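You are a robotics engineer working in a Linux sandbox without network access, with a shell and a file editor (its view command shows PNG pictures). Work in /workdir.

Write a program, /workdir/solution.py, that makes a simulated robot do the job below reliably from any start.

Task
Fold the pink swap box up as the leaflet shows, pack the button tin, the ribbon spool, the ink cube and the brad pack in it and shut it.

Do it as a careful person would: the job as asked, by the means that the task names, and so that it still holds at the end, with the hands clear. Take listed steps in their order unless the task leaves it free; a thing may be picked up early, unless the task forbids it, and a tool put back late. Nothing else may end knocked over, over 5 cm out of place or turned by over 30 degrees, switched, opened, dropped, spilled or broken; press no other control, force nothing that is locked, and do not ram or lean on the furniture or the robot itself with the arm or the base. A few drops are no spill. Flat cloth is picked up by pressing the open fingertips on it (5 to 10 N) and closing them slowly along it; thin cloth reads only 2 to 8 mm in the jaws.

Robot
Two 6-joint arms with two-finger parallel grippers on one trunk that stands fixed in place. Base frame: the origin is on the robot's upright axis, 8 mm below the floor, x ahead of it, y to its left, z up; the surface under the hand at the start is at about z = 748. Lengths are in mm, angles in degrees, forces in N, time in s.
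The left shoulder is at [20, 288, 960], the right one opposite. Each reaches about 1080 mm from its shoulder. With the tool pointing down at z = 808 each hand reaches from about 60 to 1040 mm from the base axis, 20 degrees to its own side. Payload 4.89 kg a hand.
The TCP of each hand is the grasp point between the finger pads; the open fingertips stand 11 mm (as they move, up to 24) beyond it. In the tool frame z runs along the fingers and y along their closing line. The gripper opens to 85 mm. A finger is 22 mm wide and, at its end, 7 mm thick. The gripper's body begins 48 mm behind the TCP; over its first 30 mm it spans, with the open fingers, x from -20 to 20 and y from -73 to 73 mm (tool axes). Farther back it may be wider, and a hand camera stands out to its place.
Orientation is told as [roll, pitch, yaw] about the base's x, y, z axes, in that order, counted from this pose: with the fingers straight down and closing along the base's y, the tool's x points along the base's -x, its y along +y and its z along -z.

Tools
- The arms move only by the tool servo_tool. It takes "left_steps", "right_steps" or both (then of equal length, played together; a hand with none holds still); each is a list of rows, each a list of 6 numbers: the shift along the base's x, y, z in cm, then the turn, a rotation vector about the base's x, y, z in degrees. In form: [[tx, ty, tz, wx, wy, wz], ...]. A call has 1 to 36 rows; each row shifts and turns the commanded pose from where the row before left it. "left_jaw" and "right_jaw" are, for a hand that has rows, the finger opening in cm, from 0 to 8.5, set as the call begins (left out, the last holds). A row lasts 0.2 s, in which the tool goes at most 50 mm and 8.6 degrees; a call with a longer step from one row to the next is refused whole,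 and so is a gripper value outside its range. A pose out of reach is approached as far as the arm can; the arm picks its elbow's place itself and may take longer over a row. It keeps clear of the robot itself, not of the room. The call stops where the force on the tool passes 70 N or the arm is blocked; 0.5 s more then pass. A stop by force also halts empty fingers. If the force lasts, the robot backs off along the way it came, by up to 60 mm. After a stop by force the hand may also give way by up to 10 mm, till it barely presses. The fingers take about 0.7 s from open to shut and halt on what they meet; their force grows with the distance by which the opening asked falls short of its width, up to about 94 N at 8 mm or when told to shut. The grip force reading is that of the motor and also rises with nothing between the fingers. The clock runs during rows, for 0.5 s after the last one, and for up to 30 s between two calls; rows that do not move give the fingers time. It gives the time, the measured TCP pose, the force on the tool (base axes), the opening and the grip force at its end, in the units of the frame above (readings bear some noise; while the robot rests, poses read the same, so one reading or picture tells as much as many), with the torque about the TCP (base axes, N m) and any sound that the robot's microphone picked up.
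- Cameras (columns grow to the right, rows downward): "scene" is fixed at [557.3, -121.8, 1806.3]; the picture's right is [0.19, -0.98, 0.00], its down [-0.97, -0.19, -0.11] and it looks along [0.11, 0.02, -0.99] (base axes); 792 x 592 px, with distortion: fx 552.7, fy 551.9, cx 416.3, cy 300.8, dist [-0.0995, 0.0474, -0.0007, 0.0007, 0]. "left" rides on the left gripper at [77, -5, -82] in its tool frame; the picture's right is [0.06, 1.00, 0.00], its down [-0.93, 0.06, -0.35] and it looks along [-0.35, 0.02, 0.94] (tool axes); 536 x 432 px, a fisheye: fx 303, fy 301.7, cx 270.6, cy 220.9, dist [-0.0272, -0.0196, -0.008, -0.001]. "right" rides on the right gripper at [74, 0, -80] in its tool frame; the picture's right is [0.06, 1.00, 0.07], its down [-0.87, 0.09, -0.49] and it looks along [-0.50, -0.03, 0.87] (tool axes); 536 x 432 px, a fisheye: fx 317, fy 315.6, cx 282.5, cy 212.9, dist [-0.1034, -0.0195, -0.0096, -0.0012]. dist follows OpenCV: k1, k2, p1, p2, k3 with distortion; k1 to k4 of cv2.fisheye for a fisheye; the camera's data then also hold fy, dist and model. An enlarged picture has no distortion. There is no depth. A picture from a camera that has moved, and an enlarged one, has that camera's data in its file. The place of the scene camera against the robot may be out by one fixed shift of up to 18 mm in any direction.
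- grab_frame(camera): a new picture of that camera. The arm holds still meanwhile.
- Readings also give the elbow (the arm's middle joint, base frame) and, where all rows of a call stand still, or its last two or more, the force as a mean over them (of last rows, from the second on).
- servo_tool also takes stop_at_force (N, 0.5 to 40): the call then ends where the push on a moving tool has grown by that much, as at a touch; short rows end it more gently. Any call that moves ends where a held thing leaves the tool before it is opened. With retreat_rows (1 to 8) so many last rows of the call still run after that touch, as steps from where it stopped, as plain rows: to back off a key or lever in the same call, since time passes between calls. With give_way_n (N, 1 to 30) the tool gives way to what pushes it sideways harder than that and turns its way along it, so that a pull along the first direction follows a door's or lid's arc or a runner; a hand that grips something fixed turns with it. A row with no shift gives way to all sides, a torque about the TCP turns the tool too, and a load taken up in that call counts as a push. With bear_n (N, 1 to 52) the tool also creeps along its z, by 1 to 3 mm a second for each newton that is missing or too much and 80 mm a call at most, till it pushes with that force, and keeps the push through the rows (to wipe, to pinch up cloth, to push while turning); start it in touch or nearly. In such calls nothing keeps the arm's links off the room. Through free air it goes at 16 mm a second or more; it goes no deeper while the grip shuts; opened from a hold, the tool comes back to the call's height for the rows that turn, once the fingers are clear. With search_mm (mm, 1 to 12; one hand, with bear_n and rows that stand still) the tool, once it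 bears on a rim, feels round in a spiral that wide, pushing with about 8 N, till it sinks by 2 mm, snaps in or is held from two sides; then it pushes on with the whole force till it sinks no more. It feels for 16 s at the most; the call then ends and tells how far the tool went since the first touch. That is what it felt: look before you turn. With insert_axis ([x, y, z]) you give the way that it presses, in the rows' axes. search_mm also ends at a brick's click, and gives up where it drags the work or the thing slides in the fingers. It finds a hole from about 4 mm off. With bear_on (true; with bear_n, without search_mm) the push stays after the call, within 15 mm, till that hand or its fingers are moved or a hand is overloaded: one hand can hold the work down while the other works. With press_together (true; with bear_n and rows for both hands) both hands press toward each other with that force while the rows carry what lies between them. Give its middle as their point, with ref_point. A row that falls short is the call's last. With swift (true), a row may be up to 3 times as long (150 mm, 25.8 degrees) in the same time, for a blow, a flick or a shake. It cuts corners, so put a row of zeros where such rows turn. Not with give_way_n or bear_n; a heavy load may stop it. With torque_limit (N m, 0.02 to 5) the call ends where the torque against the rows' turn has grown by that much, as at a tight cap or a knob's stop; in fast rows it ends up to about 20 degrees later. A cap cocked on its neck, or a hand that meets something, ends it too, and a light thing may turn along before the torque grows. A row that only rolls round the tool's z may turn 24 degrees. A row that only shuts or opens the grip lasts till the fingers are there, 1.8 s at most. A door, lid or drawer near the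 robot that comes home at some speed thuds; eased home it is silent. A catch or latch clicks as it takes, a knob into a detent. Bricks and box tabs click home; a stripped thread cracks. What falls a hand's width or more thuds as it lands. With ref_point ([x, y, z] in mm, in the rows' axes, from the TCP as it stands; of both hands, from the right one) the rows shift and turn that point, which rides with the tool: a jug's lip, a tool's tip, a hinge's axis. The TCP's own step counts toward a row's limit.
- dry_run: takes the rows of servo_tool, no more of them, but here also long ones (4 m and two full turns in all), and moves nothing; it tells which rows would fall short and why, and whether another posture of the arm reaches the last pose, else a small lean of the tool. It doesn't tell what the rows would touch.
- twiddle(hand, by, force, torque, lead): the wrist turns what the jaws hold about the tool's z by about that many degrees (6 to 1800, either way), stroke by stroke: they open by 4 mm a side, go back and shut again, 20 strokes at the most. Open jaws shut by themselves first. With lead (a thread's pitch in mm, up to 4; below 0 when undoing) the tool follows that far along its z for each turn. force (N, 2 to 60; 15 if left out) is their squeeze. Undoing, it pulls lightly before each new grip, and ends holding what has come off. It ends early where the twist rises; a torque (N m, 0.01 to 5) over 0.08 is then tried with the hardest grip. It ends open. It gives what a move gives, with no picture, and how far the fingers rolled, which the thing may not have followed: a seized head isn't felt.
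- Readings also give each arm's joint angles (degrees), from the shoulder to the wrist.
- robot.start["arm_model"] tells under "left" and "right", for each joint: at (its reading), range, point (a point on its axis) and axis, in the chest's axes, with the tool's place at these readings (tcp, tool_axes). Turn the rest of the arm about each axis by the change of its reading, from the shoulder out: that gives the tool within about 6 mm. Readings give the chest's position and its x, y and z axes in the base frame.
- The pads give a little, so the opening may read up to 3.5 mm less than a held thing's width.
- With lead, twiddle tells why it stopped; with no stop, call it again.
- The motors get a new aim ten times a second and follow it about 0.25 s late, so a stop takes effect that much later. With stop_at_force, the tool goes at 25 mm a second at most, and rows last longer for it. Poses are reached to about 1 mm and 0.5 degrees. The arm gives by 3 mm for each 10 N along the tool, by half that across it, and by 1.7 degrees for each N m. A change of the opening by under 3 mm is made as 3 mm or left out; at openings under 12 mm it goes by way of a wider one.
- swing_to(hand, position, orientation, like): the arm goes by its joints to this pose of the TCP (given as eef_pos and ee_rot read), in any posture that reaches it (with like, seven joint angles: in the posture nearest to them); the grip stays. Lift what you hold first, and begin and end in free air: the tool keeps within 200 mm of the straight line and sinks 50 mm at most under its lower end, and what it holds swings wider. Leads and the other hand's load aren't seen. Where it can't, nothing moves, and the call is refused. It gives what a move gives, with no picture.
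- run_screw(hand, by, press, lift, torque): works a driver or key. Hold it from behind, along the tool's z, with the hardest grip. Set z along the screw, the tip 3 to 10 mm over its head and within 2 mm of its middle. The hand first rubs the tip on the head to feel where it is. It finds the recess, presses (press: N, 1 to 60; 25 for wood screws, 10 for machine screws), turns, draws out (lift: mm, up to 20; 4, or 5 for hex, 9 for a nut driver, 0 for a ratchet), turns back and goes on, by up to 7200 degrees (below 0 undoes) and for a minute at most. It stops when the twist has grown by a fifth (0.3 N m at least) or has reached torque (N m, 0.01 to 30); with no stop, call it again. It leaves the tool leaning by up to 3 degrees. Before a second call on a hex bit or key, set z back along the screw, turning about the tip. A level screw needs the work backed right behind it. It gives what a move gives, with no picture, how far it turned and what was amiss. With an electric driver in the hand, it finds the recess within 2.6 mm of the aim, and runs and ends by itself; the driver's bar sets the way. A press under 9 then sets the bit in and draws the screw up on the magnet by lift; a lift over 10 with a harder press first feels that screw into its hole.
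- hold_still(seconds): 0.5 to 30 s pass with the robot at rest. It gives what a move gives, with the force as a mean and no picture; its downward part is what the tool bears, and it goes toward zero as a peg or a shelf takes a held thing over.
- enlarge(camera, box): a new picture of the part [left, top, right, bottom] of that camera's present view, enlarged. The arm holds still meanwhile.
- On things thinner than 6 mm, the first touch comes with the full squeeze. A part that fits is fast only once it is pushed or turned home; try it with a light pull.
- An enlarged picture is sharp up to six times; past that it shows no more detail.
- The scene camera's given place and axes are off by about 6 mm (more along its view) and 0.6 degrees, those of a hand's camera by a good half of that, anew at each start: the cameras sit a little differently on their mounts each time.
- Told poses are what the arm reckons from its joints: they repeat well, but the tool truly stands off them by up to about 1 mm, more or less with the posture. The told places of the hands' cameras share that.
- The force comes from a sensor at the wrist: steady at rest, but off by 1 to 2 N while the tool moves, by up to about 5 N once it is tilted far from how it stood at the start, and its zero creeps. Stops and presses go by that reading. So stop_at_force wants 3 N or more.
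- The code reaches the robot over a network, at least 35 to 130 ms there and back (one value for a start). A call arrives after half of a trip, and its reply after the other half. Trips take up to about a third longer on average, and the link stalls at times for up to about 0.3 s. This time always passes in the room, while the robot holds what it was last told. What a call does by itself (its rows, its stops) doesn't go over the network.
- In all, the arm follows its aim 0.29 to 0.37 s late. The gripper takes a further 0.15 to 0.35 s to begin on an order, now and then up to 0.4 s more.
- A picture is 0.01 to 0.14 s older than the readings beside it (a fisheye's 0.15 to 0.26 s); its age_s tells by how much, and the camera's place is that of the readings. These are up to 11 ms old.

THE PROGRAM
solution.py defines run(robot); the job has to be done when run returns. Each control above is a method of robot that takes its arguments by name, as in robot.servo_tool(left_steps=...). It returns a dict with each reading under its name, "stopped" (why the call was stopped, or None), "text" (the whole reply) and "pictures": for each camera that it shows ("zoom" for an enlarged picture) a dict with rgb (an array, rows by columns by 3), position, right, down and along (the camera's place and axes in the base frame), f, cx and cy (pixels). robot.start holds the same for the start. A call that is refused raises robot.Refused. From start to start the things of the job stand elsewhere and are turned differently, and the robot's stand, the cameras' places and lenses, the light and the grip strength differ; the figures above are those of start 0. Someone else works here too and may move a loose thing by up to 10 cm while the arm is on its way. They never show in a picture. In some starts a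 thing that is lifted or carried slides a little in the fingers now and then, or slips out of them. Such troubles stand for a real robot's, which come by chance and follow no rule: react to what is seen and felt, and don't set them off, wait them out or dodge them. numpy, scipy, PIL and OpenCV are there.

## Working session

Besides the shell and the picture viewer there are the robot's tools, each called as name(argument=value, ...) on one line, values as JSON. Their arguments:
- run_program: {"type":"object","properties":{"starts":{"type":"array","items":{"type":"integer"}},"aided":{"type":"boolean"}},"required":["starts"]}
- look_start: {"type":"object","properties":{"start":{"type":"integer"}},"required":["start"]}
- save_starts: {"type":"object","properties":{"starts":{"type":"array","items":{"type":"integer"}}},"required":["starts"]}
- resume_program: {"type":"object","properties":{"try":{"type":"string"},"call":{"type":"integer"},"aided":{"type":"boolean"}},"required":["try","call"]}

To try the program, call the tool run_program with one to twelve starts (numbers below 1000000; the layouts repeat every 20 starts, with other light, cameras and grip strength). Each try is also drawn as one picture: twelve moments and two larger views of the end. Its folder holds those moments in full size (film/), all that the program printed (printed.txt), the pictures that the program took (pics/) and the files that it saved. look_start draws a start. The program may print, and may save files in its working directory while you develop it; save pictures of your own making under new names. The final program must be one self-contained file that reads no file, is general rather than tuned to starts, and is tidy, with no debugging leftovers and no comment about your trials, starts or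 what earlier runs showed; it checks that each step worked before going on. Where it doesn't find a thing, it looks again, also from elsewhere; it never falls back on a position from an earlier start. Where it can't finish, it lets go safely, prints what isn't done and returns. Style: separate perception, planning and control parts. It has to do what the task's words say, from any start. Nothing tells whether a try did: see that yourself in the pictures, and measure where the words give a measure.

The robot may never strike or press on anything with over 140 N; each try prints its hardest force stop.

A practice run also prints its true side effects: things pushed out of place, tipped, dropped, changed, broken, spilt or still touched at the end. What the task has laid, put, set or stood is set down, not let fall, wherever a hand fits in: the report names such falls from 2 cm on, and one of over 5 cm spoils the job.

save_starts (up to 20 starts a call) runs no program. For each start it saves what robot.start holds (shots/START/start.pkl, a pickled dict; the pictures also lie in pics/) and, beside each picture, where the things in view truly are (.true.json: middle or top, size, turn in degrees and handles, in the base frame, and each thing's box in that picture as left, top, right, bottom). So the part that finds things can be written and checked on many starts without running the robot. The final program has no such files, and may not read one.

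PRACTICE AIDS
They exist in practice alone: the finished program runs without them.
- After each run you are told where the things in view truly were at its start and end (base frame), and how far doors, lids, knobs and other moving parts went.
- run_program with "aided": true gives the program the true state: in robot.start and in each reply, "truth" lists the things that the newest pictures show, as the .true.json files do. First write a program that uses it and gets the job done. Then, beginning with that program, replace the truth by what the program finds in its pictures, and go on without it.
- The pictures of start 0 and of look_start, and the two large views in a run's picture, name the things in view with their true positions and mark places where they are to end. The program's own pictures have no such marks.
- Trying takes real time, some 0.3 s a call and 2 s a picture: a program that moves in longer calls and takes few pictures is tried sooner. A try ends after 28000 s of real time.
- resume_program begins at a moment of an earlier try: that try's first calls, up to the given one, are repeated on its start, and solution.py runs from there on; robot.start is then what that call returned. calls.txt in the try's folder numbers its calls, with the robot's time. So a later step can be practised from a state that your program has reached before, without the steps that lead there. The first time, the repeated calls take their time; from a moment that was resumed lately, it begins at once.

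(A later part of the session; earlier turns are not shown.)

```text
truly, at the start (base frame, mm): pink swap box middle [779.0, 248.0, 733.0], turned 151.0 degrees; button tin middle [872.0, -94.0, 748.0], turned -65.0 degrees; pink swap box inside top [779.0, 246.0, 735.0], turned 151.0 degrees; ribbon spool middle [911.0, -197.0, 748.0], turned 164.0 degrees; ink cube middle [845.0, -146.0, 748.0], turned -33.0 degrees; brad pack middle [969.0, -107.0, 747.0], turned -52.0 degrees; pink swap box right back ear middle [626.0, 211.0, 733.0], turned to 0.0 degrees (shut 90.0, open 0.0); pink swap box right lid wing middle [585.0, 113.0, 733.0], turned to 0.0 degrees (shut 90.0, open 0.0); pink swap box lid flap middle [633.0, -20.0, 733.0], turned to 0.0 degrees (shut 90.0, open 0.0); pink swap box right side middle [677.0, 304.0, 733.0], turned to 0.0 degrees (shut 90.0, open 0.0); supplies board middle [914.0, -137.0, 735.0], turned -119.0 degrees; pink swap box left lid wing middle [771.0, 11.0, 733.0], turned to 0.0 degrees (shut 90.0, open 0.0); pink swap box lid middle [679.0, 65.0, 733.0], turned to 0.0 degrees (shut 90.0, open 0.0); pink swap box back wall middle [728.0, 154.0, 733.0], turned to -0.0 degrees (shut 90.0, open 0.0); pink swap box right front ear middle [729.0, 398.0, 733.0], turned to -0.0 degrees (shut 90.0, open 0.0); pink swap box left back ear middle [831.0, 99.0, 733.0], turned to 0.0 degrees (shut 90.0, open 0.0)
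truly, at the end (base frame, mm): pink swap box middle [709.0, 101.0, 733.0], turned 168.0 degrees; button tin middle [745.0, 119.0, 744.0], turned -48.0 degrees; pink swap box inside top [709.0, 99.0, 735.0], turned 168.0 degrees; ribbon spool middle [732.0, 55.0, 745.0], turned 152.0 degrees; ink cube middle [682.0, 132.0, 744.0], turned -13.0 degrees; brad pack middle [667.0, 68.0, 744.0], turned -104.0 degrees; pink swap box right back ear middle [631.0, 38.0, 758.0], turned to 89.5 degrees (shut 90.0, open 0.0); pink swap box right side middle [620.0, 121.0, 759.0], turned to 91.4 degrees (shut 90.0, open 0.0); pink swap box right lid wing middle [625.0, 115.0, 761.0], turned to 96.2 degrees (shut 90.0, open 0.0); pink swap box wall top middle [726.0, 178.0, 783.0], turned to 92.1 degrees (shut 90.0, open 0.0); pink swap box back wall middle [691.0, 20.0, 759.0], turned to 87.6 degrees (shut 90.0, open 0.0); pink swap box lid middle [707.0, 94.0, 780.0], turned to 94.6 degrees (shut 90.0, open 0.0); pink swap box front wall middle [727.0, 181.0, 759.0], turned to 89.4 degrees (shut 90.0, open 0.0); pink swap box inner wall middle [725.0, 174.0, 759.0], turned to 87.1 degrees (shut 90.0, open 0.0); pink swap box lid flap middle [724.0, 170.0, 757.0], turned to 85.1 degrees (shut 90.0, open 0.0); pink swap box left back ear middle [753.0, 11.0, 758.0], turned to 89.5 degrees (shut 90.0, open 0.0)
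truly, parts that move: pink swap box right back ear turns from 90 (shut) to 0 (open) degrees: 0 at the start, -74.9 to 151.9 on the way, 89.5 at the end; pink swap box right lid wing turns from 90 (shut) to 0 (open) degrees: 0 at the start, 0 to 165 on the way, 96.2 at the end; pink swap box lid flap turns from 90 (shut) to 0 (open) degrees: 0 at the start, -1.8 to 116.2 on the way, 85.1 at the end; pink swap box right side turns from 90 (shut) to 0 (open) degrees: 0 at the start, 0 to 159.8 on the way, 91.4 at the end; pink swap box left lid wing turns from 90 (shut) to 0 (open) degrees: 0 at the start, 0 to 157.5 on the way, 91.9 at the end; pink swap box lid turns from 90 (shut) to 0 (open) degrees: 0 at the start, -0.6 to 94.6 on the way, 94.6 at the end; pink swap box back wall turns from 90 (shut) to 0 (open) degrees: -0 at the start, -1.5 to 88.8 on the way, 87.6 at the end; pink swap box right front ear turns from 90 (shut) to 0 (open) degrees: -0 at the start, -75 to 150.5 on the way, 89.6 at the end
The box is folded, packed and shut.

start 519: the program ran to its end; ended at 836 s after 447 calls; force stops 0; side effects: none; picture: runs/134_start519/film.png
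truly, at the start (base frame, mm): pink swap box middle [649.0, -106.0, 739.0], turned -126.0 degrees; button tin middle [628.0, -379.0, 753.0], turned -168.0 degrees; pink swap box inside top [650.0, -107.0, 740.0], turned -126.0 degrees; ribbon spool middle [592.0, -507.0, 754.0], turned 149.0 degrees; ink cube middle [546.0, -399.0, 753.0], turned -147.0 degrees; brad pack middle [689.0, -419.0, 752.0], turned 103.0 degrees; supplies board middle [624.0, -423.0, 740.0], turned -156.0 degrees; pink swap box wall top middle [540.0, -27.0, 739.0], turned to -0.0 degrees (shut 90.0, open 0.0); pink swap box front wall middle [563.0, -43.0, 739.0], turned to -0.0 degrees (shut 90.0, open 0.0); pink swap box inner wall middle [517.0, -11.0, 739.0], turned to -0.0 degrees (shut 90.0, open 0.0); pink swap box left front ear middle [630.0, 51.0, 739.0], turned to -0.0 degrees (shut 90.0, open 0.0); pink swap box right front ear middle [494.0, -137.0, 739.0], turned to -0.0 degrees (shut 90.0, open 0.0); pink swap box left side middle [717.0, -12.0, 739.0], turned to 0.0 degrees (shut 90.0, open 0.0); pink swap box right side middle [581.0, -201.0, 739.0], turned to 0.0 degrees (shut 90.0, open 0.0); pink swap box right back ear middle [667.0, -263.0, 739.0], turned to 0.0 degrees (shut 90.0, open 0.0); pink swap box back wall middle [736.0, -169.0, 739.0], turned to -0.0 degrees (shut 90.0, open 0.0)
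truly, at the end (base frame, mm): pink swap box middle [579.0, -101.0, 739.0], turned -125.0 degrees; button tin middle [576.0, -62.0, 750.0], turned -171.0 degrees; pink swap box inside top [580.0, -102.0, 740.0], turned -125.0 degrees; ribbon spool middle [627.0, -97.0, 751.0], turned 144.0 degrees; ink cube middle [535.0, -113.0, 750.0], turned -125.0 degrees; brad pack middle [590.0, -151.0, 749.0], turned 144.0 degrees; pink swap box wall top middle [515.0, -55.0, 789.0], turned to 90.1 degrees (shut 90.0, open 0.0); pink swap box right side middle [527.0, -175.0, 764.0], turned to 91.4 degrees (shut 90.0, open 0.0); pink swap box right lid wing middle [533.0, -173.0, 766.0], turned to 95.0 degrees (shut 90.0, open 0.0); pink swap box front wall middle [512.0, -54.0, 764.0], turned to 89.4 degrees (shut 90.0, open 0.0); pink swap box inner wall middle [518.0, -58.0, 764.0], turned to 89.1 degrees (shut 90.0, open 0.0); pink swap box lid flap middle [522.0, -60.0, 762.0], turned to 85.1 degrees (shut 90.0, open 0.0); pink swap box right front ear middle [479.0, -106.0, 763.0], turned to 89.6 degrees (shut 90.0, open 0.0); pink swap box lid middle [585.0, -105.0, 786.0], turned to 94.6 degrees (shut 90.0, open 0.0); pink swap box right back ear middle [607.0, -197.0, 763.0], turned to 89.5 degrees (shut 90.0, open 0.0); pink swap box left side middle [632.0, -26.0, 764.0], turned to 89.9 degrees (shut 90.0, open 0.0)
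truly, parts that move: pink swap box wall top turns from 90 (shut) to 0 (open) degrees: -0 at the start, -0 to 98.3 on the way, 90.1 at the end; pink swap box front wall turns from 90 (shut) to 0 (open) degrees: -0 at the start, -0 to 90.5 on the way, 89.4 at the end; pink swap box inner wall turns from 90 (shut) to 0 (open) degrees: -0 at the start, -0 to 117.8 on the way, 89.1 at the end; pink swap box left front ear turns from 90 (shut) to 0 (open) degrees: -0 at the start, -74.9 to 147.8 on the way, 89.6 at the end; pink swap box right front ear turns from 90 (shut) to 0 (open) degrees: -0 at the start, -71.2 to 150 on the way, 89.6 at the end; pink swap box left side turns from 90 (shut) to 0 (open) degrees: 0 at the start, 0 to 159.8 on the way, 89.9 at the end; pink swap box right side turns from 90 (shut) to 0 (open) degrees: 0 at the start, 0 to 158.6 on the way, 91.4 at the end; pink swap box right back ear turns from 90 (shut) to 0 (open) degrees: 0 at the start, -71.1 to 150.2 on the way, 89.5 at the end
The box is folded, packed and shut.
```

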